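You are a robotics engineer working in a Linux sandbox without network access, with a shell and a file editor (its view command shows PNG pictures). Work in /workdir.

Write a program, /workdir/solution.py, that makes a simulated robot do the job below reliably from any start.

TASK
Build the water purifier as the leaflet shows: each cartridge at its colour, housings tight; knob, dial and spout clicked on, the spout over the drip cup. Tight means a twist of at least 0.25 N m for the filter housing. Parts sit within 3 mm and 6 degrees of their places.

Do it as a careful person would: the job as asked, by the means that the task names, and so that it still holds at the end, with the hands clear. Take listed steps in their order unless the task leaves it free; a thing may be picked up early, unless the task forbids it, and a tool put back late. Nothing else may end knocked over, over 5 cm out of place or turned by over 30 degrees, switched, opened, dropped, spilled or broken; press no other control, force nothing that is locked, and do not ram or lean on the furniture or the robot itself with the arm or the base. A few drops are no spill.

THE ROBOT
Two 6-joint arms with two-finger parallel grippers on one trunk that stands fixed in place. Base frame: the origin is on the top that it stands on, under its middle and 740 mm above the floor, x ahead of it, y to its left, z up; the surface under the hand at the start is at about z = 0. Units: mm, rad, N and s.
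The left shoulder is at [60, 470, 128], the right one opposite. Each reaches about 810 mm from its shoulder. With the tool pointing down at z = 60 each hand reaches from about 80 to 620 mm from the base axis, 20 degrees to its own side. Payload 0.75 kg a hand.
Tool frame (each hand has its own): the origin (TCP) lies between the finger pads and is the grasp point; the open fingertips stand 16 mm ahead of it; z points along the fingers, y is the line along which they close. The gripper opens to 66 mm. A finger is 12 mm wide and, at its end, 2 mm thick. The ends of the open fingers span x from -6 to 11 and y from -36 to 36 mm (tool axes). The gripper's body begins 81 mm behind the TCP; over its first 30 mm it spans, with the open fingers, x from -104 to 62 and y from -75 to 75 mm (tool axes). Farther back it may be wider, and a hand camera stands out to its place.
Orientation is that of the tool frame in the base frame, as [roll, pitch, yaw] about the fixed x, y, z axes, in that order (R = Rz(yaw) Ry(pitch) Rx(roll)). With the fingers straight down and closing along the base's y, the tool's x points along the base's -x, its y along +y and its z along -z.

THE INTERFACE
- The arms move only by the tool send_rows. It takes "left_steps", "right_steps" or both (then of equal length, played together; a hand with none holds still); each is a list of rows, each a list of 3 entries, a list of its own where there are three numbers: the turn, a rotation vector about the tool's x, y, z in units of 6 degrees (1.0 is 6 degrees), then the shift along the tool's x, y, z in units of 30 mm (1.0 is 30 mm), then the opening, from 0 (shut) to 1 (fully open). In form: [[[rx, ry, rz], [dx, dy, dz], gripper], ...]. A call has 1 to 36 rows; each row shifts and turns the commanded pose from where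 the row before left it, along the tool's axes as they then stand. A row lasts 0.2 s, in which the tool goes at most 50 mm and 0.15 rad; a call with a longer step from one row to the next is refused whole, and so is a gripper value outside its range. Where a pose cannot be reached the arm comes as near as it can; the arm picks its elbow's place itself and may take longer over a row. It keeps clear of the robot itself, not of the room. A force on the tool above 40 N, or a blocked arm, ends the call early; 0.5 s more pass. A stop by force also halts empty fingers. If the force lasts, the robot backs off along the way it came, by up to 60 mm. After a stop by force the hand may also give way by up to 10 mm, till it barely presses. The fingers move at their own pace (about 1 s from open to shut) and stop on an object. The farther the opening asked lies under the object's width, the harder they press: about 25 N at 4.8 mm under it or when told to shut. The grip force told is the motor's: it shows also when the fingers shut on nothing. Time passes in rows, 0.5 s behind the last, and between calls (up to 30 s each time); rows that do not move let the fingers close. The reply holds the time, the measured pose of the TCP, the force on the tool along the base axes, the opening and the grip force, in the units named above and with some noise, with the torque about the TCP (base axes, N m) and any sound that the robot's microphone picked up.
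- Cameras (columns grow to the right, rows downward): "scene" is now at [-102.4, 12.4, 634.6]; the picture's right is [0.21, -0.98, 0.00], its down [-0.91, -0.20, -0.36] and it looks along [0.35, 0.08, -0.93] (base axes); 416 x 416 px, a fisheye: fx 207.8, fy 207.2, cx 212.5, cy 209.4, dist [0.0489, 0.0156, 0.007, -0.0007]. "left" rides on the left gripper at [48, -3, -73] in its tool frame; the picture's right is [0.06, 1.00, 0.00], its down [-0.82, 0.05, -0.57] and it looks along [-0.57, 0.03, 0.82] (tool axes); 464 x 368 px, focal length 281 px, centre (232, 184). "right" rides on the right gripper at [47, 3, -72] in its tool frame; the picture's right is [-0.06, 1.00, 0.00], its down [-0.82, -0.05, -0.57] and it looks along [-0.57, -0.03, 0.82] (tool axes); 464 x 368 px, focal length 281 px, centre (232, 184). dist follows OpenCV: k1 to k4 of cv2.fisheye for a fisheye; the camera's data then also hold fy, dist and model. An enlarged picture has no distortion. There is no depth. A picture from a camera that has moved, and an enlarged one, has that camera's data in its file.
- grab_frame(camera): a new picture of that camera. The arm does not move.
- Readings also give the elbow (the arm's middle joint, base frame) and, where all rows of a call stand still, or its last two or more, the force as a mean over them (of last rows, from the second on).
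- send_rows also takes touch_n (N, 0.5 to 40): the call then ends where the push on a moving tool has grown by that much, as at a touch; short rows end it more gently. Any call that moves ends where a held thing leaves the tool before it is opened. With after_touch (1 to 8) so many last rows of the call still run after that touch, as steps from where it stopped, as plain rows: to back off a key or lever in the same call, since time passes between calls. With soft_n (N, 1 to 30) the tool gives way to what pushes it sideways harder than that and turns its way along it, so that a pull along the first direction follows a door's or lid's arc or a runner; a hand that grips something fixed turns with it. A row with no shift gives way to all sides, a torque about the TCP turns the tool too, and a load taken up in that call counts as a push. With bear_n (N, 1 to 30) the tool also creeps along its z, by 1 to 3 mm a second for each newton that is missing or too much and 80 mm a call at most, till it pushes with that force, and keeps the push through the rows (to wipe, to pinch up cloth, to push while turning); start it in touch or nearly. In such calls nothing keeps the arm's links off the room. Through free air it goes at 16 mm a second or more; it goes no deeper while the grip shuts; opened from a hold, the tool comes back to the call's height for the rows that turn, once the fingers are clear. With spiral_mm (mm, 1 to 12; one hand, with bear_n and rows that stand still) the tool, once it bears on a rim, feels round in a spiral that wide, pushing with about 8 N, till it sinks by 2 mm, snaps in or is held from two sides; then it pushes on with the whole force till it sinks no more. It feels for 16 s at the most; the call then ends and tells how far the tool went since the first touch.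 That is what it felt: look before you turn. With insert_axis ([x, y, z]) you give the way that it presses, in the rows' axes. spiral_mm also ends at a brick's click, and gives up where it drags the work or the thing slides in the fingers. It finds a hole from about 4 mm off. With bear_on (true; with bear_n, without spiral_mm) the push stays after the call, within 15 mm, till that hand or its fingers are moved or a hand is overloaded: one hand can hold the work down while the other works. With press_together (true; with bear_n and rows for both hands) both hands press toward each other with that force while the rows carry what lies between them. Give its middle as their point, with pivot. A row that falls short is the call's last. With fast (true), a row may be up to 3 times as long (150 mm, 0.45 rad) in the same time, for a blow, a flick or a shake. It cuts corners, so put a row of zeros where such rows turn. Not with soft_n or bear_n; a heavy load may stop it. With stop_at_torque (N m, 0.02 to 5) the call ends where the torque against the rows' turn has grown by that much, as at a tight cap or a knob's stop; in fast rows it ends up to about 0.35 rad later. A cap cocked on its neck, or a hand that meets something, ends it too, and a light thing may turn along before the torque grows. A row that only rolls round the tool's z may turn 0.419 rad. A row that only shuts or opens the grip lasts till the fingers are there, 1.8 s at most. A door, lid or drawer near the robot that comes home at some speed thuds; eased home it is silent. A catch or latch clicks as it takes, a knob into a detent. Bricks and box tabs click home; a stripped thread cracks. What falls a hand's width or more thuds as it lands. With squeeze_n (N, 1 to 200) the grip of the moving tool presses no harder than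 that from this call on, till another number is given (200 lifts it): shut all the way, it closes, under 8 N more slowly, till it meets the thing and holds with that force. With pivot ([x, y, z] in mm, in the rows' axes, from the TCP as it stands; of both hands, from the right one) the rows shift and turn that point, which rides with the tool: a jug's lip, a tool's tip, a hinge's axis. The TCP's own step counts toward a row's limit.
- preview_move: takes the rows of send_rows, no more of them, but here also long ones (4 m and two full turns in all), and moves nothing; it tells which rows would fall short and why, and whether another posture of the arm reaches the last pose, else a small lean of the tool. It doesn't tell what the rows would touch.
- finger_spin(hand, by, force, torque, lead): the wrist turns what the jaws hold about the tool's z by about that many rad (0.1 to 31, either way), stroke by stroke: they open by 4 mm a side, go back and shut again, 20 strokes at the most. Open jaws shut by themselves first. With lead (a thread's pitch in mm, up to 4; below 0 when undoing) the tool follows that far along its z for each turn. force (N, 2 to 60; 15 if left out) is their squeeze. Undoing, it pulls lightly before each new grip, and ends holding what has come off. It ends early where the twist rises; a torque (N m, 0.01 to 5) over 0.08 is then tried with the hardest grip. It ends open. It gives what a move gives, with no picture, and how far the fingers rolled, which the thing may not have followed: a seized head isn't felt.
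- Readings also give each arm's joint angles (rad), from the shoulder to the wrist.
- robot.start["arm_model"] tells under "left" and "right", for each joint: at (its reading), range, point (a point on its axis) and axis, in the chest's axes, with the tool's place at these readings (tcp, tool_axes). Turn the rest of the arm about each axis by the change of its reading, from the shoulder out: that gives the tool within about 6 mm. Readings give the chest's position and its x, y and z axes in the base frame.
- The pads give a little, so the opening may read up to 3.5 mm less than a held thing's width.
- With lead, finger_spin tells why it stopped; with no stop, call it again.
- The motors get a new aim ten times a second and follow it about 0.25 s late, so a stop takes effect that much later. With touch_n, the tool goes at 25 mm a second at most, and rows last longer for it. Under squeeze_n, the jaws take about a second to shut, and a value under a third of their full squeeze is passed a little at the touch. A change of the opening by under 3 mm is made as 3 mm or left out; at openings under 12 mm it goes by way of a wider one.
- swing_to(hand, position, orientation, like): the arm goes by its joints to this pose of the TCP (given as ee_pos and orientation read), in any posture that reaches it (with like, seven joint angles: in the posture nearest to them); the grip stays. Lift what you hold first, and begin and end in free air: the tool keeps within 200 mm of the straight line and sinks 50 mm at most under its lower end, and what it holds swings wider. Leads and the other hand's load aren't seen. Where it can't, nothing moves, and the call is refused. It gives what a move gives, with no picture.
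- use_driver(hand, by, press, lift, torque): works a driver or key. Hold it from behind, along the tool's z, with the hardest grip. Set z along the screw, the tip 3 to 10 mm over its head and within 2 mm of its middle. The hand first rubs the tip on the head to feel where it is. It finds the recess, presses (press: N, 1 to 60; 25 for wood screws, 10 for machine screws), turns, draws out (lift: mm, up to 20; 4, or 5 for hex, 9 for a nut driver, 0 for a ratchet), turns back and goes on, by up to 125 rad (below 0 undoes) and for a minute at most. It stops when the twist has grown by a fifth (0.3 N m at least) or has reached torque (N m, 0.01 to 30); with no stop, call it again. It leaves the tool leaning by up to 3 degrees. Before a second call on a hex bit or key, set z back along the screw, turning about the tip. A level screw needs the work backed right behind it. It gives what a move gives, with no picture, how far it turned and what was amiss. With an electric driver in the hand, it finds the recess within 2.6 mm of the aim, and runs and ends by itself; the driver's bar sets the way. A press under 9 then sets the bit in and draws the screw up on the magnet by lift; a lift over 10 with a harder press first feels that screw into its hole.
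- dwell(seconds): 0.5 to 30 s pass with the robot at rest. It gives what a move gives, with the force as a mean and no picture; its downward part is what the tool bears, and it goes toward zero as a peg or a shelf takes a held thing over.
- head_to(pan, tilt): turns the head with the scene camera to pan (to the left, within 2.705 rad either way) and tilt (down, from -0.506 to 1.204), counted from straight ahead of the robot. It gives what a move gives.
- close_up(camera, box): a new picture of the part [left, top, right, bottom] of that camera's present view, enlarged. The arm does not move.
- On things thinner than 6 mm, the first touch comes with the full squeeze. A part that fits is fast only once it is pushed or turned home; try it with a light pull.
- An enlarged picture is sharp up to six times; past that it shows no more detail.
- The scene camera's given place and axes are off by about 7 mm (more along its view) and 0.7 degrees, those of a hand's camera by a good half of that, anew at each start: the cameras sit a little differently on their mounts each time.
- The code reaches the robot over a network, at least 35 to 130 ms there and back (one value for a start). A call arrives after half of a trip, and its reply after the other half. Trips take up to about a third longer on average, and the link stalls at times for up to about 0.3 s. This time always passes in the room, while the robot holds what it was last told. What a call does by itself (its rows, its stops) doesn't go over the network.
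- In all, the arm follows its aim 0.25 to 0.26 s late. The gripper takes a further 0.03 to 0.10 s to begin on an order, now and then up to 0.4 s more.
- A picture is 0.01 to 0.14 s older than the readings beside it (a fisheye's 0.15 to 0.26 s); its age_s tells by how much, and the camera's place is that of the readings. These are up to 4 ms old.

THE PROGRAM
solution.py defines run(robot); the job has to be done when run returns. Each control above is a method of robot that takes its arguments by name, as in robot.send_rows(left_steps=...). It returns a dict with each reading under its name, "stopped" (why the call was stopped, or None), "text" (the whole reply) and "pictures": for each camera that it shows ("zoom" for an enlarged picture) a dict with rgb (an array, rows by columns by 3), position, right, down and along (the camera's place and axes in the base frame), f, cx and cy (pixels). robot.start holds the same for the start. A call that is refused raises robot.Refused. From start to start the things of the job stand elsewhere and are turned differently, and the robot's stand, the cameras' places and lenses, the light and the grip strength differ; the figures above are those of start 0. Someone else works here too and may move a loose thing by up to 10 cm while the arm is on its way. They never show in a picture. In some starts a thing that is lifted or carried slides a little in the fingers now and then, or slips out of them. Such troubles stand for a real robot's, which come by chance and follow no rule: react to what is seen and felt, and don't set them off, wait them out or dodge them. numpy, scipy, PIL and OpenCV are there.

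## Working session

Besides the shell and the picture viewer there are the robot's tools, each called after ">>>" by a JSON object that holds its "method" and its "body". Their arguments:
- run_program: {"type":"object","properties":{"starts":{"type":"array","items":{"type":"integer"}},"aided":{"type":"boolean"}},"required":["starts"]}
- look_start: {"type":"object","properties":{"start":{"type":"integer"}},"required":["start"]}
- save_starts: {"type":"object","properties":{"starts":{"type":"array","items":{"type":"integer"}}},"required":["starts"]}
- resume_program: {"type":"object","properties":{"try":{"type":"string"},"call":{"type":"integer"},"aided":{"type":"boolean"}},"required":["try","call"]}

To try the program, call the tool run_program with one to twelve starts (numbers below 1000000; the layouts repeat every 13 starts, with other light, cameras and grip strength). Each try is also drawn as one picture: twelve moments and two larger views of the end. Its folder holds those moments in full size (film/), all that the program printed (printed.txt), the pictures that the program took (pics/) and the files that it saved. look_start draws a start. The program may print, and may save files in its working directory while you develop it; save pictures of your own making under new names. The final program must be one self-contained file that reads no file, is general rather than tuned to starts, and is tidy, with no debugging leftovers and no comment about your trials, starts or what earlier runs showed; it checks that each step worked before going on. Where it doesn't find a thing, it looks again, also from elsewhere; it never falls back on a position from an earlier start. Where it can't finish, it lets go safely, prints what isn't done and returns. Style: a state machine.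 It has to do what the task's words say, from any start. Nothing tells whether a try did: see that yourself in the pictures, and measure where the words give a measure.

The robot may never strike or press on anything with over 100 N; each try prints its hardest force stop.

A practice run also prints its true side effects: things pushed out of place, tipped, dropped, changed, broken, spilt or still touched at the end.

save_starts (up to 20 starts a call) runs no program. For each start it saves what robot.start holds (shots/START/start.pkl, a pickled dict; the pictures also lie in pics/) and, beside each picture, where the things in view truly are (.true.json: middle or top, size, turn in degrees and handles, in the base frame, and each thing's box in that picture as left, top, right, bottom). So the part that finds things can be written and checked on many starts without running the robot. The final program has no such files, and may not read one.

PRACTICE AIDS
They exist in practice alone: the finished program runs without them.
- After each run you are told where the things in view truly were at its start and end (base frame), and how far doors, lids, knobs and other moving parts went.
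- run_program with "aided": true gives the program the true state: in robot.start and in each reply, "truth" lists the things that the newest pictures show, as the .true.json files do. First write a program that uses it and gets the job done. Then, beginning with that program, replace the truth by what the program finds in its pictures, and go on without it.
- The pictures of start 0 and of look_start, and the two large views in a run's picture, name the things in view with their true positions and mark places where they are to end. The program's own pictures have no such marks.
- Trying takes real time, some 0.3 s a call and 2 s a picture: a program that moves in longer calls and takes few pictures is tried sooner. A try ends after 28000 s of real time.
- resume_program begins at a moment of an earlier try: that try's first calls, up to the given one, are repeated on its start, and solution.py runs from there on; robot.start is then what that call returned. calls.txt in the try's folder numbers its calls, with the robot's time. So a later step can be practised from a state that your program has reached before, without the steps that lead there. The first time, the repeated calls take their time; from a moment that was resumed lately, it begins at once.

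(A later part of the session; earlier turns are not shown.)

```bash
cd /workdir/dev/src; cat 30_vision.py 40_arm.py
```

```text
# ------------------------------------------------------------------ vision

def look_up(image, pixels):
    """Bilinear samples of an image at pixel positions of any shape."""
    flat = (pixels.reshape(-1, 2) - 0.5).astype(np.float32)
    padded = np.resize(flat, (-(-len(flat) // 1024), 1024, 2)) if len(flat) else np.zeros((1, 1, 2), np.float32)
    values = cv2.remap(image, padded, None, cv2.INTER_LINEAR, borderMode=cv2.BORDER_CONSTANT)
    return values.reshape((-1,) + image.shape[2:])[:len(flat)].reshape(pixels.shape[:-1] + image.shape[2:])


def blurred(image, sigma):
    return cv2.GaussianBlur(image, (0, 0), sigma)


class View:
    """A pinhole picture, the pose of its camera and a mask of the pixels that show the room."""

    def __init__(self, rgb, f, centre, pose, free=None):
        self.rgb = np.asarray(rgb, np.float32)
        self.f, self.centre, self.pose = f, np.array(centre, float), pose
        self.free = np.ones(self.rgb.shape[:2], np.float32) if free is None else free
        self.free[:3], self.free[-3:], self.free[:, :3], self.free[:, -3:] = 0, 0, 0, 0
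        self.cache = {}

    @property
    def eye(self):
        return self.pose[:3, 3]

    def project(self, points):
        c = (points - self.eye) @ self.pose[:3, :3]
        depth = np.maximum(c[..., 2], 1.0)
        return self.centre + self.f * c[..., :2] / depth[..., None], depth

    def rays(self, pixels):
        flat = (pixels - self.centre) / self.f
        return np.concatenate([flat, np.ones_like(flat[..., :1])], -1) @ self.pose[:3, :3].T

    def shows(self, points):
        return look_up(self.free, self.project(points)[0]) > 0.99

    def cover(self, points, margin):
        """Masks the outline of the points out."""
        pixels = np.clip(self.project(points)[0], -2e4, 2e4)
        hull = cv2.convexHull(pixels.astype(np.int32))
        cv2.fillConvexPoly(self.free, hull, 0)
        cv2.polylines(self.free, [hull], True, 0, 2 * int(margin) + 1)
        self.cache = {}

    def slopes(self, sigma):
        """Per pixel: the colour gradient's energy, its doubled direction (two values),
        the brightness gradient (two values), the brightness, and the energy of mere grain."""
        if sigma not in self.cache:
            soft = blurred(self.rgb, sigma)
            gx, gy = (cv2.Sobel(soft, -1, 1 - i, i, scale=1 / 8) for i in (0, 1))
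            xx, yy, xy = (gx * gx).mean(2), (gy * gy).mean(2), (gx * gy).mean(2)
            grain = 5 * np.percentile((xx + yy)[self.free > 0][::7], 35) + (0.35 / sigma) ** 2
            self.cache[sigma] = (np.dstack([xx + yy, xx - yy, 2 * xy]) * self.free[..., None],
                                 np.dstack([gx.mean(2), gy.mean(2), soft.mean(2)]), grain)
        return self.cache[sigma]

    def directions(self, sigma):
        """Per pixel, whatever the contrast: the edge's doubled and its signed direction."""
        if (sigma, 0) not in self.cache:
            energy, bright, grain = self.slopes(sigma)
            scale = energy[..., :1] + grain
            self.cache[sigma, 0] = np.dstack([energy[..., 1:] / scale,
                                              bright[..., :2] / np.sqrt(scale) * self.free[..., None]])
        return self.cache[sigma, 0]


def in_picture(view, poses, edges):
    """Pixels, depths and unit normals (out of the dark side) of a shape's edges at one or more poses."""
    relative = inverse(view.pose) @ poses
    axes = np.swapaxes(relative[..., :3, :3], -1, -2).astype(np.float32)
    points = edges[:, :3].astype(np.float32) @ axes + relative[..., None, :3, 3].astype(np.float32)
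    depth = np.maximum(points[..., 2:], 1.0)
    flat = points[..., :2] / depth
    along, out = (edges[:, i:i + 3].astype(np.float32) @ axes for i in (3, 6))
    along, out = along[..., :2] - flat * along[..., 2:], out[..., :2] - flat * out[..., 2:]
    normal = unit(np.stack([along[..., 1], -along[..., 0]], -1))
    normal *= np.where((normal * out).sum(-1, keepdims=True) < 0, -1, 1)
    return view.centre + view.f * flat, depth[..., 0], normal


def doubled(normal):
    return np.stack([normal[..., 0] ** 2 - normal[..., 1] ** 2, 2 * normal[..., 0] * normal[..., 1]], -1)


def agreement(view, shape, poses, sigma, count):
    """How well the picture's edges run along the shape's, for many poses at once (at most 1)."""
    poses = poses.copy()
    eyes = np.einsum("nji,nj->ni", poses[:, :3, :3], view.eye - poses[:, :3, 3])
    if shape.round:
        poses[:, :3, :3] = poses[:, :3, :3] @ turn(2, np.arctan2(eyes[:, 1], eyes[:, 0]))
        eyes = np.stack([np.hypot(eyes[:, 0], eyes[:, 1]), 0 * eyes[:, 0], eyes[:, 2]], 1)
    keys = np.round(unit(eyes) * 5).astype(int) @ (1, 16, 256)
    scores = np.zeros(len(poses))
    for key in np.unique(keys):
        members = np.flatnonzero(keys == key)
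        edges = shape.edges(eyes[members].mean(0))
        edges = edges[edges[:, 10] != DARK_LINE]
        shares = np.cumsum(edges[:, 9]) / edges[:, 9].sum()
        edges = edges[np.searchsorted(shares, (np.arange(count) + 0.5) / count)]
        for some in np.array_split(members, 1 + len(members) * count // 200000):
            pixels, _, normal = in_picture(view, poses[some], edges)
            found = look_up(view.directions(sigma), pixels)
            score = (found[..., :2] * doubled(normal)).sum(-1)
            wrong_way = (edges[:, 10] == DARK_INSIDE) & ((found[..., 2:] * normal).sum(-1) < 0)
            scores[some] = np.where(wrong_way, 0, np.maximum(score, -0.2)).mean(1)
    return scores


def best_poses(view, shape, poses, sigma, wanted, apart):
    """The few poses out of many that agree best with the picture, each unlike the better ones."""
    if len(poses) > 3000:
        rough = agreement(view, shape, poses, sigma, 20)
        poses = poses[np.argsort(-rough)[:max(3000, len(poses) // 25)]]
    if not len(poses):
        return []
    poses = poses[np.argsort(-agreement(view, shape, poses, sigma, 100))]
    marks = poses[:, :3, 3:] + poses[:, :3, :3] @ np.diag([0.0 if shape.round else 60.0, 0.0, 60.0])
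    chosen, left = [], np.ones(len(poses), bool)
    while left.any() and len(chosen) < wanted:
        i = np.argmax(left)
        chosen.append(poses[i])
        left &= np.linalg.norm(marks - marks[i], axis=1).max(1) > apart
    return chosen


@dataclass
class Fit:
    """A shape's pose, the share of its visible edges that were found there, the share of its
    edges that is visible, and the information matrix of a step from that pose."""
    pose: np.ndarray
    found: float = 0.0
    visible: float = 0.0
    information: np.ndarray = field(default_factory=lambda: np.zeros((6, 6)))


def edge_candidates(view, edges, pixels, normal, reach):
    """For each edge point: the offsets (px) along its normal of the best few edges, and their strengths."""
    energy, bright, grain = view.slopes(1.0)
    step = 0.5 if reach < 8 else 1.0
    offsets = span(reach + 1, step)
    line = pixels[:, None] + offsets[:, None] * normal[:, None]
    found, shade = look_up(energy, line), look_up(bright, line)
    aligned = (found[..., 1:] * doubled(normal)[:, None]).sum(-1)
    height = np.sqrt(np.maximum(found[..., 0] + aligned, 0) / 2)
    strength = np.maximum(aligned, 0) / (found[..., 0] + grain)
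    rising = (shade[..., :2] * normal[:, None]).sum(-1) > 0
    strength[(edges[:, 10:] == DARK_INSIDE) & ~rising] = 0
    thin = edges[:, 10] == DARK_LINE
    height[thin] = -shade[thin, :, 2]
    k = int(2 / step)
    dip = np.roll(shade[thin, :, 2], k, 1) + np.roll(shade[thin, :, 2], -k, 1) - 2 * shade[thin, :, 2]
    strength[thin] = np.maximum(dip, 0) ** 2 / (dip ** 2 + 16 * grain)
    before, here, after = height[:, :-2], height[:, 1:-1], height[:, 2:]
    places = offsets[1:-1] + step * 0.5 * (after - before) / np.maximum(2 * here - before - after, 1e-6)
    strength = (strength[:, 1:-1] * ((here > before) & (here >= after))) ** 2
    contrast = np.where(thin[:, None], 1.0, here) * (strength > 0)
    strength *= (contrast / np.maximum(contrast.max(1, keepdims=True), 1e-6)) ** 0.3
    best = np.argsort(-strength, 1)[:, :5]
    strength = np.take_along_axis(strength, best, 1)
    return np.take_along_axis(places, best, 1) * (strength > 0), strength


def fit_shape(views, shape, pose, spread, reach, blockers=(), expected=None, axes=np.eye(3)):
    """Moves a shape till its edges lie on those of the pictures.

    spread: how far it may turn (three angles) and shift (three lengths) from the expected pose,
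    about and along the given axes. reach: how far off its edges may be at first, in mm."""
    expected = pose if expected is None else expected
    both = np.kron(np.eye(2), axes)
    prior = both @ np.diag(1 / np.square(spread)) @ both.T
    result = Fit(pose)
    for reach in [reach * 0.55 ** i for i in range(int(np.log(max(reach, 0.6) / 0.6) / 0.6) + 1)] + [0.0]:
        measured, total = [], 0.0
        for view in views:
            edges = shape.edges(carry(inverse(pose), view.eye))
            total += edges[:, 9].sum()
            edges = edges[view.shows(carry(pose, edges[:, :3]))]
            for solid in blockers:
                edges = edges[~solid.hides(carry(pose, edges[:, :3]), view.eye, 1.5)]
            if len(edges) < 6:
                continue
            pixels, depth, normal = in_picture(view, pose, edges)
            scale = view.f / np.median(depth)
            width = np.clip(reach * scale / 2, max(0.8, 0.15 * scale), 25)
            places, strength = edge_candidates(view, edges, pixels, normal, 2.5 * width)
            measured.append((view, edges, pixels, normal, places, strength, width, np.hypot(1.0, 0.2 * scale)))
        if not measured:
            return Fit(pose)
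        for _ in range(4):
            information, pull, found, visible = np.zeros((6, 6)), np.zeros(6), 0.0, 0.0
            for view, edges, pixels, normal, places, strength, width, noise in measured:
                points = carry(pose, edges[:, :3])
                now, depth = view.project(points)
                misses = places - ((now - pixels) * normal).sum(1, keepdims=True)
                belief = strength * np.exp(-0.5 * (misses / width) ** 2)
                sure = belief.sum(1) / (belief.sum(1) + 0.15)
                miss = (belief * misses).sum(1) / (belief.sum(1) + 1e-9)
                lean = -((now - view.centre) * normal).sum(1, keepdims=True)
                slope = np.hstack([normal * view.f, lean]) / depth[:, None] @ view.pose[:3, :3].T
                jacobian = np.hstack([np.cross(points - pose[:3, 3], slope), slope])
                weighted = jacobian.T * (edges[:, 9] * sure / max(noise, width / 2) ** 2)
                information += weighted @ jacobian
                pull += weighted @ miss
                found += edges[:, 9] @ np.minimum(belief.max(1) / 0.5, 1)
                visible += edges[:, 9].sum()
            pose = nudged(pose, np.linalg.solve(information + prior, pull + prior @ step_between(pose, expected)))
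        result = Fit(pose, found / visible, visible / total, information)
    return result


# -------------------------------------------------------------------- arms

UPPER_ARM, ELBOW_BEND = np.hypot(300, 59.55), np.arctan2(59.55, 300)
FOREARM, HAND = 300.0, 199.7
FULL_OPENING = 66.0
WAIST_LIMIT = 1.34  # farther inward the shoulder meets the trunk
TOOL_IN_LINK = np.array([[0.0, 0, 1], [0, 1, 0], [-1, 0, 0]])
POINTING_DOWN = np.diag([-1.0, 1, -1])
PINCH = np.array([3.0, 0.0, 16.0])  # the middle between the fingertips, in the tool's frame
# By how much (rad) each joint stays behind its aim.
SAG, SAG_PER_MM = np.array([0, 4, -10, 0, 0, 0]) / 1000, np.array([0, -5e-5, 0, 0, 0, 0])
FRICTION = np.array([4.6, 10, 7, 3, 3, 4]) / 1000


class Trouble(Exception):
    """A step did not work; the state machine decides what to try next."""


def tool_axes(bearing, lean):
    """Fingers level with each other, pointing down and leaning toward the bearing."""
    return turn(2, bearing) @ turn(1, -np.asarray(lean, float)) @ POINTING_DOWN


def hand_points(opening):
    """Points on the hand's surface in the tool's frame; the fingers come first."""
    fingers = []
    for z, back, front, inner, outer in ((16, -2, 8.5, 0, 2), (6, -6, 11, 0.5, 6.5), (-6, -10, 14, 1, 11),
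                                         (-20, -15, 18, 2, 16), (-34, -21, 22, 3, 21), (-48, -26, 27, 3, 24),
                                         (-64, -22, 22, 3, 24)):
        fingers += [(x, side * (opening / 2 + y), z) for side in (-1, 1) for x in (back, (back + front) / 2, front)
                    for y in (inner, outer)]
    bar = grid((-21, 1, 23), np.linspace(-75, 75, 9), (-72, -102))
    camera = grid((26, 42, 62), (-9, 9), (-71, -92))
    block = [(x, y, z) for x, z in ((-36, -80), (-62, -103), (-78, -96), (-95, -89), (-113, -118), (-72, -137))
             for y in (-22, 0, 22)]
    wrist = [(33 * np.cos(a), 33 * np.sin(a), z) for z in (-125, -160, -195, -225) for a in np.arange(6) * 60 * DEG]
    return np.concatenate([fingers, bar, camera, block, wrist])


class Arm:
    """One arm with its camera. Joints and poses are the true ones unless named as read or aimed."""

    def __init__(self, rig, side):
        self.rig, self.side = rig, side
        start = rig.reading
        model = start["arm_model"][side]
        self.sign = np.sign(model["axis"][0][2])
        self.shoulder = self.told_shoulder = np.add(model["point"][1], start["chest position"])
        self.limits = np.delete(model["range"], 2, 0)
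        self.limits[0] = np.clip(self.limits[0], -2.0, WAIST_LIMIT)
        self.offsets = np.zeros(6)
        picture = start["pictures"][side]
        self.told_mount = inverse(self.read_pose) @ camera_pose(picture)
        self.mount = self.told_mount
        self.focal = picture["f"]
        self.size = np.array(picture["rgb"].shape[1::-1])
        self.jaw = 1.0
        self.aim = self.read_joints
        self.aim_known = False
        self.drift, self.friction = np.zeros(6), FRICTION

    # kinematics

    def links(self, q):
        """The elbow, the wrist and the tool's pose."""
        q = np.moveaxis(np.asarray(q, float), -1, 0)
        waist = turn(2, self.sign * q[0])
        elbow = self.shoulder + (waist @ turn(1, q[1] + ELBOW_BEND))[..., 2] * UPPER_ARM
        forearm = waist @ turn(1, q[1] + q[2] - np.pi / 2)
        wrist = elbow + forearm[..., 0] * FOREARM
        hand = forearm @ turn(0, self.sign * q[3]) @ turn(1, q[4]) @ turn(0, self.sign * q[5])
        return elbow, wrist, pose_of(hand @ TOOL_IN_LINK, wrist + hand[..., 0] * HAND)

    def forward(self, q):
        return self.links(q)[2]

    def told(self, q):
        """The tool's pose as the robot reckons it from read joints."""
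        return shifted(self.forward(q), self.told_shoulder - self.shoulder)

    def solve(self, pose):
        """Joints for tool poses, and how much room (rad) they leave to every limit; below 0: out of reach."""
        d = pose[..., :3, 3] - pose[..., :3, 2] * HAND - self.shoulder
        reach = np.linalg.norm(d, axis=-1)
        waist = np.arctan2(d[..., 1], d[..., 0])
        raised = np.arccos(np.clip((UPPER_ARM ** 2 + reach ** 2 - FOREARM ** 2) / (2 * UPPER_ARM * reach), -1, 1))
        bent = np.arccos(np.clip((reach ** 2 - UPPER_ARM ** 2 - FOREARM ** 2) / (2 * UPPER_ARM * FOREARM), -1, 1))
        shoulder = np.arctan2(np.hypot(d[..., 0], d[..., 1]), d[..., 2]) - raised - ELBOW_BEND
        elbow = bent + ELBOW_BEND
        forearm = turn(2, waist) @ turn(1, shoulder + elbow - np.pi / 2)
        m = np.swapaxes(forearm, -1, -2) @ pose[..., :3, :3] @ TOOL_IN_LINK.T
        q = np.stack([self.sign * waist, shoulder, elbow, self.sign * np.arctan2(m[..., 1, 0], -m[..., 2, 0]),
                      np.arccos(np.clip(m[..., 0, 0], -1, 1)), self.sign * np.arctan2(m[..., 0, 1], m[..., 0, 2])], -1)
        read = q - self.offsets
        room = np.minimum(read - self.limits[:, 0], self.limits[:, 1] - read).min(-1) - 0.04
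        return q, np.min([room, bent - 0.2, np.minimum(q, read)[..., 4] - 0.2, 2.4 - np.abs(q[..., 3])], 0)

    def joint_step(self, q, pose, target):
        """The small change of joints that moves the tool from the pose to the target."""
        scale = np.array([150, 150, 150, 1, 1, 1])
        here = self.forward(q)
        slopes = np.stack([step_between(here, t) for t in self.forward(q + 1e-5 * np.eye(6))], 1) * 1e5
        slopes *= scale[:, None]
        return np.linalg.solve(slopes.T @ slopes + 100 * np.eye(6), slopes.T @ (step_between(pose, target) * scale))

    # readings

    def reads(self, name):
        return self.rig.reading[f"{self.side}_{name}"]

    @property
    def read_pose(self):
        return pose_of(Rotation.from_euler("xyz", self.reads("orientation")).as_matrix(), self.reads("ee_pos"))

    @property
    def read_joints(self):
        q = np.delete(self.reads("joint angles"), 2)
        return q + self.joint_step(q, self.told(q), self.read_pose)

    @property
    def joints(self):
        return self.read_joints + self.offsets

    @property
    def pose(self):
        return self.forward(self.joints)

    @property
    def opening(self):
        return self.reads("grip_width")

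    # motion

    def lag(self, q, way):
        """How far the aim must lead joints that move in the given ways, against weight and friction."""
        lever = np.linalg.norm(self.links(q)[1][:2] - self.shoulder[:2])
        return SAG + lever * SAG_PER_MM + self.friction * way + self.drift

    def send(self, rows, **options):
        """Plays rows. Returns why they were stopped, or None."""
        self.rig.take(self.rig.robot.send_rows(**{f"{self.side}_steps": rows}, **options))
        reply = self.rig.reading
        return reply["stopped"] or ("out of reach" if "out of reach" in reply["text"] else None)

    def rest(self):
        """Aims the joints afresh at where they stand, after a call that left the aim unknown."""
        self.aim = self.read_joints
        aim = self.aim + self.lag(self.aim, 0)
        pose = self.told(aim)
        try:
            self.rig.take(self.rig.robot.swing_to(
                hand=self.side, position=pose[:3, 3].tolist(), like=np.insert(aim, 2, 0).tolist(),
                orientation=Rotation.from_matrix(pose[:3, :3]).as_euler("xyz").tolist()))
            self.aim, self.aim_known = aim, True
        except self.rig.robot.Refused:
            self.aim_known = False

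    def press(self, force, seconds=1.6, **options):
        """Bears straight down."""
        rows = [[[0, 0, 0], [0, 0, 0], self.jaw]] * int(seconds / 0.2)
        stopped = self.send(rows, bear_n=force, insert_axis=(-UP @ self.pose[:3, :3]).tolist(), **options)
        self.rest()
        return stopped

    def follow(self, path, free=True, relax=True, **options):
        """Plays a path of joints, one row each, and takes the aim's lead back at its end if it is to relax.
        A move through free air also tells how the aim has drifted. Returns why it was stopped, or None."""
        start = last = self.read_joints
        way, aims = np.zeros(6), [self.aim]
        for i, q in enumerate(np.asarray(path) - self.offsets):
            moves = np.abs(q - last) > 7e-4
            way, last = np.where(moves, np.sign(q - last), way), np.where(moves, q, last)
            self.drift = self.drift * (0.87 if i else 1)
            aims.append(last + self.lag(last, way))
        if relax:
            aims += [aims[-1]] * 2 + [last + self.lag(last, 0)]
        rows = []
        poses = self.forward(aims)
        for before, after in zip(poses, poses[1:]):
            step = step_between(np.eye(4), inverse(before) @ after)
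            parts = int(max(np.linalg.norm(step[:3]) / 0.145, np.linalg.norm(step[3:]) / 48)) + 1
            for i in range(parts):
                shift = rotation(-step[:3] * i / parts) @ step[3:] / parts
                rows.append([(step[:3] / parts / (6 * DEG)).tolist(), (shift / 30).tolist(), self.jaw])
        for some in np.array_split(np.arange(len(rows)), -(-len(rows) // 36)):
            stopped = self.send([rows[i] for i in some], **options)
            if stopped:
                self.rest()
                return stopped
        self.aim = aims[-1]
        note(self, last, way)  #dev
        if free:
            now = self.read_joints
            went = np.where(way != 0, way, np.sign(now - start) * (np.abs(now - start) > 0.0015))
            miss = np.clip(last - now + self.friction * (way - went) / 2, -0.012, 0.012)
            self.drift = self.drift + 0.7 * miss * np.abs(went)
            self.friction = np.clip(self.friction + 0.04 * miss * way, 0.6 * FRICTION, 1.4 * FRICTION)
        return None

    def line(self, target, speed):
        """Joints along the straight way to a tool pose, a row's travel apart."""
        start = self.pose
        step = step_between(start, target)
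        count = int(max(np.linalg.norm(step[3:]) / (speed * 0.2), np.linalg.norm(step[:3]) / 0.08)) + 1
        path, room = self.solve(nudged(start, np.arange(1, count + 1)[:, None] / count * step))
        if room.min() < -0.17 or np.abs(np.diff([self.joints, *path], axis=0)).max() > 0.8:
            raise Trouble("a straight move leaves the arm's reach")
        return path

    def glide(self, target, speed=80, **options):
        stopped = self.follow(self.line(target, speed), **options)
        if stopped:
            raise Trouble(f"the {self.side} arm was stopped: {stopped}")

    def settle(self, target, within, point=PINCH, upright=1.0, tries=8):
        """Works against the joints' friction till a point of the tool is where the target has it.
        upright tells how much a miss in height counts."""
        for _ in range(tries + 1):
            q = self.joints
            miss = carry(target, point) - carry(self.pose, point)
            askew = np.linalg.norm(step_between(self.pose, target)[:3]) > 0.015
            if np.linalg.norm(miss * (1, 1, upright)) < within and not askew or _ == tries:
                return np.linalg.norm(miss)
            step = self.joint_step(q, self.pose, target)
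            if not askew:
                slopes = (self.forward(q + 1e-5 * np.eye(6)[:3]) - self.forward(q))[:, :3] @ np.r_[point, 1] * 1e5
                step = np.r_[np.linalg.solve(slopes @ slopes.T + 400 * np.eye(3), slopes @ miss), 0, 0, 0]
                step[np.abs(step) < 8e-4] = 0
            stopped = self.follow([q + step], relax=False)
            if stopped:
                raise Trouble(f"the {self.side} arm was stopped: {stopped}")

    def travel(self, corners):
        """Runs through a list of joints, easing in and out."""
        corners = np.array(corners)
        dense = np.concatenate([np.linspace(a, b, 25, endpoint=False) for a, b in zip(corners, corners[1:])]
                               + [corners[-1:]])
        poses = self.forward(dense)
        shift = np.linalg.norm(np.diff(poses[:, :3, 3], axis=0), axis=1) / 42
        spin = Rotation.from_matrix(np.swapaxes(poses[:-1, :3, :3], 1, 2) @ poses[1:, :3, :3]).magnitude() / 0.13
        clock = np.r_[0, np.cumsum(np.max([shift, spin, np.abs(np.diff(dense, axis=0)).max(1) / 0.17], 0))]
        pace = np.ones(int(clock[-1]) + 3)
        pace[[0, -1]], pace[[1, -2]] = 0.3, np.minimum(pace[[1, -2]], 0.7)
        ticks = np.cumsum(pace) / pace.sum() * clock[-1]
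        stopped = self.follow(np.stack([np.interp(ticks, clock, joint) for joint in dense.T], 1))
        if stopped:
            raise Trouble(f"the {self.side} arm was stopped: {stopped}")

    def set_jaw(self, opening, squeeze=200):
        self.jaw = float(np.clip(opening / FULL_OPENING, 0, 1))
        self.send([[[0, 0, 0], [0, 0, 0], self.jaw]], squeeze_n=squeeze)

    # pictures

    def look(self, around=None, zoom=1.0):
        """A picture of the hand camera with the fingers masked; enlarged around a point if asked."""
        if around is None or zoom <= 1:
            picture = self.rig.robot.grab_frame(camera=self.side)["pictures"][self.side]
        else:
            c = carry(inverse(self.pose @ self.mount), around)
            half = self.size / 2 / zoom
            middle = np.clip(self.size / 2 + self.focal * c[:2] / max(c[2], 1), half, self.size - half)
            window = np.round(np.r_[middle - half, middle + half]).astype(int).tolist()
            picture = self.rig.robot.close_up(camera=self.side, box=window)["pictures"]["zoom"]
        read = camera_pose(picture) @ inverse(self.told_mount)
        self.rig.take({f"{self.side}_ee_pos": read[:3, 3],
                       f"{self.side}_orientation": Rotation.from_matrix(read[:3, :3]).as_euler("xyz")})
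        pose = self.pose
        view = View(picture["rgb"], picture["f"], (picture["cx"], picture["cy"]), pose @ self.mount)
        for hull in Fingers(self.opening).hulls():
            view.cover(carry(pose, hull), 3 + view.f / 140)
        return view


def camera_pose(picture):
    axes = np.stack([picture["right"], picture["down"], picture["along"]], 1)
    return pose_of(Rotation.from_matrix(axes).as_matrix(), picture["position"])


class Rig:
    """The robot and its newest readings."""

    def __init__(self, robot):
        self.robot = robot
        self.reading = dict(robot.start)
        self.sounds = []
        self.arms = [Arm(self, side) for side in ("left", "right")]

    def take(self, reply):
        self.reading.update(reply)
        for line in reply.get("text", "").splitlines():
            if line.startswith("heard:"):
                self.sounds += line[6:].replace(",", " ").split()
```

```bash
cd /workdir/dev/src; cat 50_planning.py 55_bench.py
```

```text
# ---------------------------------------------------------------- planning

TIP_POINTS, FINGER_POINTS = 24, 84  # so many of the hand's points lie on the fingertips and on the fingers
BACK_OFF = 60.0  # along the fingers, before a grasp and after a release
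HOVER = 10.0  # under a part that waits over its place
LIFT = 25.0  # off the table
HOOK_TILT = 7 * DEG


def clearance(points, solids, limit=26.0):
    """The least distance of each set of points (..., n, 3) from the solids, up to the limit."""
    flat = points.reshape(-1, 3)
    least = np.full(len(flat), float(limit))
    x, y, z = np.ascontiguousarray(flat.T, np.float32)
    for solid in solids:
        reach = np.abs(solid.pose[:3, :3]) @ np.r_[solid.half[:1], solid.half[-2:]] + limit
        low, high = np.float32([solid.pose[:3, 3] - reach, solid.pose[:3, 3] + reach])
        near = np.flatnonzero((z < high[2]) & (x > low[0]) & (x < high[0]) & (y > low[1]) & (y < high[1]))
        if len(near):
            least[near] = np.minimum(least[near], solid.distance(flat[near]))
    return least.reshape(points.shape[:-1]).min(-1)


def surface_points(shape):
    """Points over the outside of a shape's cylinders."""
    points = []
    for solid in shape.solids:
        radius, half = solid.half
        rings = grid(np.arange(10) * 36 * DEG, np.linspace(-half, half, 2 + int(half / 10)))
        points.append(carry(solid.pose, np.c_[radius * np.cos(rings[:, 0]), radius * np.sin(rings[:, 0]), rings[:, 1]]))
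    return np.concatenate(points)


def spread_over(poses, points):
    return points @ np.swapaxes(poses[..., :3, :3], -1, -2) + poses[..., None, :3, 3]


def arm_clearance(arm, q, points, solids, limit=26.0):
    """Room of the hand's points and of the arm's links from the solids and the table."""
    elbow, wrist, tool = arm.links(q)
    hand = spread_over(tool, points)
    links = elbow[..., None, :] + np.linspace(0, 1, 8)[:, None] * (wrist - elbow)[..., None, :]
    return np.min([clearance(hand, solids, limit), hand[..., 2].min(-1), clearance(links, solids, limit + 38) - 38], 0)


def plan_path(arm, goal, points, solids, margin=35.0):
    """Corners of a way through joint space that keeps a margin, except near its own ends."""
    start = arm.joints
    ends = np.array([start, goal])
    end_room = arm_clearance(arm, ends, points, solids, margin + 5)
    end_points = spread_over(arm.forward(ends), points[::12])
    random = np.random.default_rng(0)

    def is_free(a, b):
        q = np.linspace(a, b, 3 + int(np.abs(b - a) @ (45, 45, 30, 16, 16, 9)))
        spots = spread_over(arm.forward(q), points[::12])
        gone = np.linalg.norm(spots[:, None] - end_points, axis=-1).max(-1)
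        needed = np.minimum(margin, (end_room - 3 + 0.25 * np.maximum(gone - 20, 0)).min(1))
        return np.all(arm_clearance(arm, q, points, solids, margin + 5) >= needed)

    def raised(q, up, back):
        pose = arm.forward(q)
        inward = unit((arm.shoulder - pose[:3, 3]) * (1, 1, 0))
        lifted, room = arm.solve(shifted(pose, up * UP + back * inward))
        return lifted if room > 0 and np.abs(lifted - q).max() < 1.2 else q - np.array([0, up / 520, 0, 0, 0, 0])

    if is_free(start, goal):
        return [start, goal]
    lifts = [(0, 0), (50, 0), (100, 0), (100, 50), (160, 0), (170, 70), (240, 50), (300, 100)]
    exits = [[(up, q) for up, back in lifts for q in [raised(end, up, back)] if not up or is_free(end, q)]
             for end in ends]
    for _, a, b in sorted(((i + j, a, b) for i, a in exits[0] for j, b in exits[1]), key=lambda way: way[0]):
        if is_free(a, b):
            return [start, a, b, goal]
    trees = [[[end, q] for _, q in found] for end, found in zip(ends, exits)]
    for attempt in range(500):
        grown, other = trees[attempt % 2], trees[1 - attempt % 2]
        branch = grown[random.integers(len(grown))]
        q = branch[-1] + random.normal((0, -0.1, 0, 0, 0, 0), (0.15, 0.15, 0.2, 0.2, 0.25, 0.4))
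        if arm.solve(arm.forward(q))[1] < 0 or q[4] < 0.2 or not is_free(branch[-1], q):
            continue
        grown.append(branch + [q])
        for far in sorted(other, key=lambda way: way[-1][1])[:2]:
            if is_free(q, far[-1]):
                way = grown[-1] + far[::-1]
                return way[::-1] if attempt % 2 else way
    if margin > 12:
        return plan_path(arm, goal, points, solids, margin / 2)
    raise Trouble("no free way for the arm")


def spread_for(kind, letting_go=False):
    """The opening with which the fingers come to a part or leave it."""
    return min(kind.width + (10 if kind.wall or letting_go else 20), FULL_OPENING)


def pinches(kind, hold):
    """Tool poses in a part's own frame for one way to take it, and their leans."""
    slim = hold.past == 0
    leans = np.array([0, 8, 16, 24, 31, 37, 43, 48] + ([] if slim else [56, 65, 75, 85, 95])) * DEG
    bearings, leans, aside = grid(np.arange(hold.sides) * 2 * np.pi / hold.sides, np.r_[leans, -leans[1:]],
                                  np.unique([-kind.wall, kind.wall])).T
    axes = tool_axes(bearings, leans)
    pads = PINCH - hold.past * UP + slim * 2.75 * np.sign(leans)[:, None] * X_AXIS + aside[:, None] * Y_AXIS
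    heights = hold.height + slim * 2.5 * np.abs(np.sin(leans))
    return pose_of(axes, heights[:, None] * UP - (axes @ pads[..., None])[..., 0]), np.abs(leans)


@cache
def grasps_of(kind):
    """The tool poses in a part's own frame that keep the hand clear of the part, and what each costs."""
    found, solids = [], kind.shape.solids
    for hold in kind.holds:
        grasps, leans = pinches(kind, hold)
        fits = clearance(spread_over(grasps, hand_points(kind.width)[FINGER_POINTS:]), solids) > 8
        if kind is SWAN_NECK:
            for distance in np.arange(0, BACK_OFF, 8):
                fits &= clearance(spread_over(backed(grasps, distance), hand_points(spread_for(kind))), solids) > 6
            flat = np.abs(grasps[:, 1, 1]) > 0.99
            for opening in (kind.width, kind.width + 12):
                fits &= flat | (clearance(spread_over(grasps, hand_points(opening)), solids[2:]) > 8)
        found.append((grasps[fits], hold.cost + (3.0 if kind.wall else 0.6) * leans[fits]))
    return [np.concatenate(column) for column in zip(*found)]


def backed(tool, distance=BACK_OFF):
    return shifted(tool, -distance * tool[..., :3, 2])


def stance_quality(arm, tools, rise, opening, solids):
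    """How well the arm can stand at tool poses, come to them along the fingers and rise from
    them: from 0 to 2, or minus infinity if it cannot."""
    ways = np.stack([tools, backed(tools), shifted(tools, rise * UP), backed(tools, BACK_OFF / 2),
                     shifted(tools, rise / 2 * UP)], 1)
    q, room = arm.solve(ways)
    room = room.min(1)
    able = (room > 0) & (np.ptp(q, axis=1).max(1) < 1.0)
    quality = np.full(len(tools), -np.inf)
    if able.any():
        points = hand_points(opening)
        tips = spread_over(shifted(tools[able], 6 * UP), points[:TIP_POINTS])
        tips = np.minimum(clearance(tips, solids), tips[..., 2].min(-1))
        rest = arm_clearance(arm, q[able], points[TIP_POINTS:], solids).min(1)
        twist = np.abs(q[able, 0, 3]) * 0.15 + np.abs(q[able, 0, 5]) * 0.05 + np.abs(tools[able, 2, 1])
        quality[able] = np.where((tips > 4) & (rest > 5),
                                 np.minimum(room[able] / 0.3, 1) ** 0.5 + np.minimum(rest / 25, 1) - twist, -np.inf)
    return quality


def hooked(grasps, tilt):
    """Grasps of a ring, turned about its held wall so that its free side dips."""
    wall = (grasps @ np.r_[PINCH, 1])[..., :3] * (1, 1, 0)
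    axes = rotation(np.cross(unit(wall), UP) * tilt)
    return pose_of(axes, wall - (axes @ wall[..., None])[..., 0]) @ grasps


# ------------------------------------------------------------------- bench

SPIN_STEP = 7.5 * DEG  # between the tool's poses along a screwing stroke
PITCH = 4.0
LOOSE = 62.0  # the opening at which the fingers go back round a housing
DETOUR = 0.4  # the merit that a stop on the way costs


def alike(shape, pose):
    """The poses that look the same and do as well as this one."""
    if shape in (RING, CARTRIDGE):
        return [pose, pose @ pose_of(turn(0, np.pi), UP * shape.height)][:1 if pose[2, 2] > 0.9 else 2]
    return [pose]


@dataclass
class Move:
    """One carrying of a part: the hand, the tool's poses at both ends, and where the part goes."""
    arm: Arm
    take: np.ndarray
    put: np.ndarray
    merit: float
    goal: np.ndarray = None
    final: bool = False


class Bench:
    """What is known of the table and of the things on it."""

    def __init__(self, arms, base):
        self.arms, self.base = arms, base
        self.parts = leaflet_steps()
        self.stands = {}  # the poses of the rings' board and of the spout's block
        self.fixtures = [box((-150, -50, 0), (25, 50, 700)), cylinder(62, 0, 20)]
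        self.fixtures += [cylinder(118, 0, 20, arm.told_shoulder[:2]) for arm in arms]
        self.fixtures += [cylinder(70, 0, 160, arm.told_shoulder[:2]) for arm in arms]

    def solids(self, *without):
        solids = [solid.placed(pose) for shape, pose in [(BASE, self.base), *self.stands.items()]
                  for solid in shape.solids]
        return solids + self.fixtures + [solid for part in self.parts
                                         if part.pose is not None and part not in without for solid in part.solids]

    def floor(self, spots):
        """The height of the top on which a thing would lie at each of the spots."""
        heights = np.zeros(len(spots))
        for shape, pose, height in ((BASE, self.base, DECK), (RING_BOARD, self.stands.get(RING_BOARD), RIBS)):
            if pose is not None:
                heights[(np.abs((spots - pose[:2, 3]) @ pose[:2, :2]) < shape.half).all(1)] = height
        return heights

    def move_base(self, base):
        for part in self.parts:
            if part.home:
                part.pose = base @ inverse(self.base) @ part.pose
        self.base = base

    def entry(self, part, pose):
        """How far a part at this pose has to rise to come off what it sits on."""
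        seats = [(self.base @ other.seat)[:3, 3] - pose[:3, 3] for other in self.parts if other.kind is part.kind]
        heights = [seat[2] + part.kind.entry for seat in seats if np.linalg.norm(seat[:2]) < 12]
        if part.kind is SWAN_NECK and pose[2, 2] > 0.9:
            heights.append(PEG_TOP - pose[2, 3])
        return max(heights + [0.0])

    def supply(self, part):
        """The loose parts whose places are known and that would do for this one; itself if it blocks its seat."""
        if part.pose is not None and self.entry(part, part.pose):
            return [part]
        return [other for other in self.parts if other.kind is part.kind and other.colour is part.colour
                and not other.home and other.pose is not None]

    def stances(self, arm, part, pose, grasps, letting_go):
        """For each grasp of a part at a pose: the best tool pose and its quality."""
        entry, spins = self.entry(part, pose), np.eye(4)[None]
        if part.kind.shape.round:
            spins = pose_of(turn(2, np.arctan2(pose[2, 1], pose[2, 0]) + np.arange(0, 360, 6) * DEG))
        ways = [grasps, hooked(grasps, HOOK_TILT)] if part.kind.wall and entry else [grasps]
        tools = pose @ spins @ np.array(ways)[:, :, None]
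        quality = stance_quality(arm, tools.reshape(-1, 4, 4), max(entry + HOVER, LIFT),
                                 spread_for(part.kind, letting_go), self.solids(part)).reshape(tools.shape[:3]).min(0)
        return tools[0, np.arange(len(grasps)), quality.argmax(1)], quality.max(1)

    def options(self, part, pose, letting_go=False):
        return [self.stances(arm, part, pose, grasps_of(part.kind)[0], letting_go) for arm in self.arms]

    def best_move(self, kind, takes, puts):
        moves = []
        for arm, (take, a), (put, b) in zip(self.arms, takes, puts):
            merit = np.minimum(a, b) + 0.2 * np.maximum(a, b) - grasps_of(kind)[1]
            i = merit.argmax()
            moves.append(Move(arm, take[i], put[i], merit[i]))
        return max(moves, key=lambda move: move.merit)

    def free_spots(self, part):
        """Poses in which the part could stand on the table for a change of hand or of grasp."""
        spots = grid(np.arange(190, 520, 20.0), np.arange(-460, 461, 20.0))
        column = np.concatenate([np.repeat(spots[:, None], 2, 1), np.tile([[[5], [60]]], (len(spots), 1, 1))], -1)
        room = clearance(column, self.solids(part), 110) - part.kind.shape.radius
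        chosen = []
        for i in np.argsort(np.abs(spots[:, 1]) / 8 - room):
            if room[i] > 22 and all(np.linalg.norm(spots[i] - other) > 75 for other in chosen):
                chosen.append(spots[i])
        turns = [0] if part.kind.shape.round else np.arange(0, 360, 60) * DEG
        return [pose_of(turn(2, angle), (*spot, 0)) for spot in chosen[:14] for angle in turns]

    def stops(self, part):
        """Where a part can wait on its way. The spout cannot stand, but it can swivel loosely on its stub."""
        if part.kind is not SWAN_NECK:
            return self.free_spots(part)
        return [self.base @ part.seat @ pose_of(turn(2, angle * DEG), 3 * UP) for angle in range(-45, 226, 15)]

    def plan(self, part):
        """The next carrying of a part: to its seat if a hand can do that well, else to a stop on the best way."""
        kind, seat = part.kind, self.base @ part.seat
        sources = [(other, pose, self.options(other, pose))
                   for other in self.supply(part) for pose in alike(kind.shape, other.pose)]
        goals, puts, onward = [seat], [self.options(part, shifted(seat, UP * kind.drop), True)], np.array([np.inf])
        if max(self.best_move(kind, takes, puts[0]).merit for _, _, takes in sources) < 0.8:
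            goals += self.stops(part)
            puts += [self.options(part, stop) for stop in goals[1:]]
            merits = np.array([[self.best_move(kind, a, b).merit for b in puts] for a in puts[1:]])
            onward = np.r_[np.inf, np.full(len(merits), -np.inf)]
            for _ in range(3 * bool(len(merits))):
                onward[1:] = (np.minimum(merits, onward) - DETOUR * (np.arange(len(goals)) > 0)).max(1)
        ways = [(min(move.merit, onward[i]) - DETOUR * (i > 0), move, i, other, pose)
                for other, pose, takes in sources for i, there in enumerate(puts)
                for move in [self.best_move(kind, takes, there)]]
        merit, move, i, other, pose = max(ways, key=lambda way: way[0] + 0.01 * max(way[1].merit, -9))
        if merit == -np.inf:
            raise Trouble(f"no hand can bring the {part.name} to its place")
        other.pose, other.tumbled, part.tumbled = part.pose, part.tumbled, other.tumbled
        part.pose, move.goal, move.final = pose, goals[i], i == 0
        return move

    def adapt(self, move, part, grip):
        """Fits the end of a move to how the part sits in the fingers. Returns whether that can be done."""
        pose = shifted(move.goal, UP * part.kind.drop * move.final)
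        (put,), (move.merit,) = self.stances(move.arm, part, pose, inverse(grip)[None], letting_go=True)
        if move.merit > -np.inf:
            move.put = put
        return move.merit > -np.inf or angle_between(move.put[:3, :3] @ grip[:3, 2], pose[:3, 2]) < 5 * DEG

    def plan_rest(self, part, arm, grip):
        """A way to stand a part that a hand holds on the table."""
        moves = [Move(arm, arm.pose, arm.pose, 0.0, spot) for spot in self.stops(part)]
        moves = [move for move in moves if self.adapt(move, part, grip) and move.merit > -np.inf]
        if not moves:
            raise Trouble(f"there is no place to set the {part.name} down")
        return max(moves, key=lambda move: move.merit - np.linalg.norm(move.put[:3, 3] - arm.pose[:3, 3]) / 500)

    def plan_press(self, part, seat):
        """A way to set both fingertips on a cocked ring, one of them on its high side."""
        across = np.arctan2(*part.pose[1::-1, 2]) + np.pi / 2
        sides, off, leans = grid((0, np.pi), span(0.6, 0.1), span(0.6, 0.1)).T
        axes = tool_axes(across + sides + off, leans)
        tools = pose_of(axes, seat[:3, 3] + UP * RING.height - axes @ PINCH)
        moves = []
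        for arm in self.arms:
            merit = stance_quality(arm, tools, LIFT, FULL_OPENING, self.solids(part)) - np.abs(off) - np.abs(leans)
            moves.append(Move(arm, tools[merit.argmax()], tools[merit.argmax()], merit.max(), seat, True))
        move = max(moves, key=lambda move: move.merit)
        if move.merit == -np.inf:
            raise Trouble(f"no hand can press the {part.name} down")
        return move

    def plan_stroke(self, part):
        """The hand and the row of tool poses that turn a housing farthest, as upright as they can."""
        seat = self.base @ part.seat
        solids = self.solids(part)
        top = seat[:3, 3] + UP * (BOWL.drop + HOUSING.height)
        bearings = -np.arange(0, 4 * np.pi, SPIN_STEP)
        points = hand_points(LOOSE)
        ways = []
        for lean, depth in grid(np.array([0, 4, -4, 8, -8, 13, -13, 20, -20]) * DEG, (14, 26, 38, 50, 60)):
            tools = pose_of(tool_axes(bearings, lean), top - depth * UP)
            for arm in self.arms:
                q, room = arm.solve(tools)
                able = (room > 0) & (np.abs(q[:, 5] - arm.offsets[5]) < 2.9)
                if not able.any():
                    continue
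                able &= arm_clearance(arm, arm.solve(shifted(tools, -BOWL.drop * UP))[0], points, solids) > 5
                able &= clearance(spread_over(tools, points[FINGER_POINTS:]),
                                  [cylinder(27, 0, top[2], top[:2])]) > 7
                joined = able[:-1] & able[1:] & (np.abs(np.diff(q, axis=0)).max(1) < 0.4)
                enters = arm.solve(shifted(tools, UP * (depth + 25)))[1] > -0.1
                for first in np.flatnonzero(able[:len(tools) // 2]):
                    count = np.argmin(np.r_[joined[first:first + 36], False])
                    merit = np.log(count + 0.01) - 5 * abs(lean) - depth / 80 + min(room[first], 0.2)
                    ways.append((merit, arm, tools[first:first + count + 1]))
        merit, arm, stroke = max(ways, key=lambda way: way[0], default=(0, None, []))
        if len(stroke) < 5:
            raise Trouble(f"no hand can turn the {part.name}")
        return arm, stroke
```

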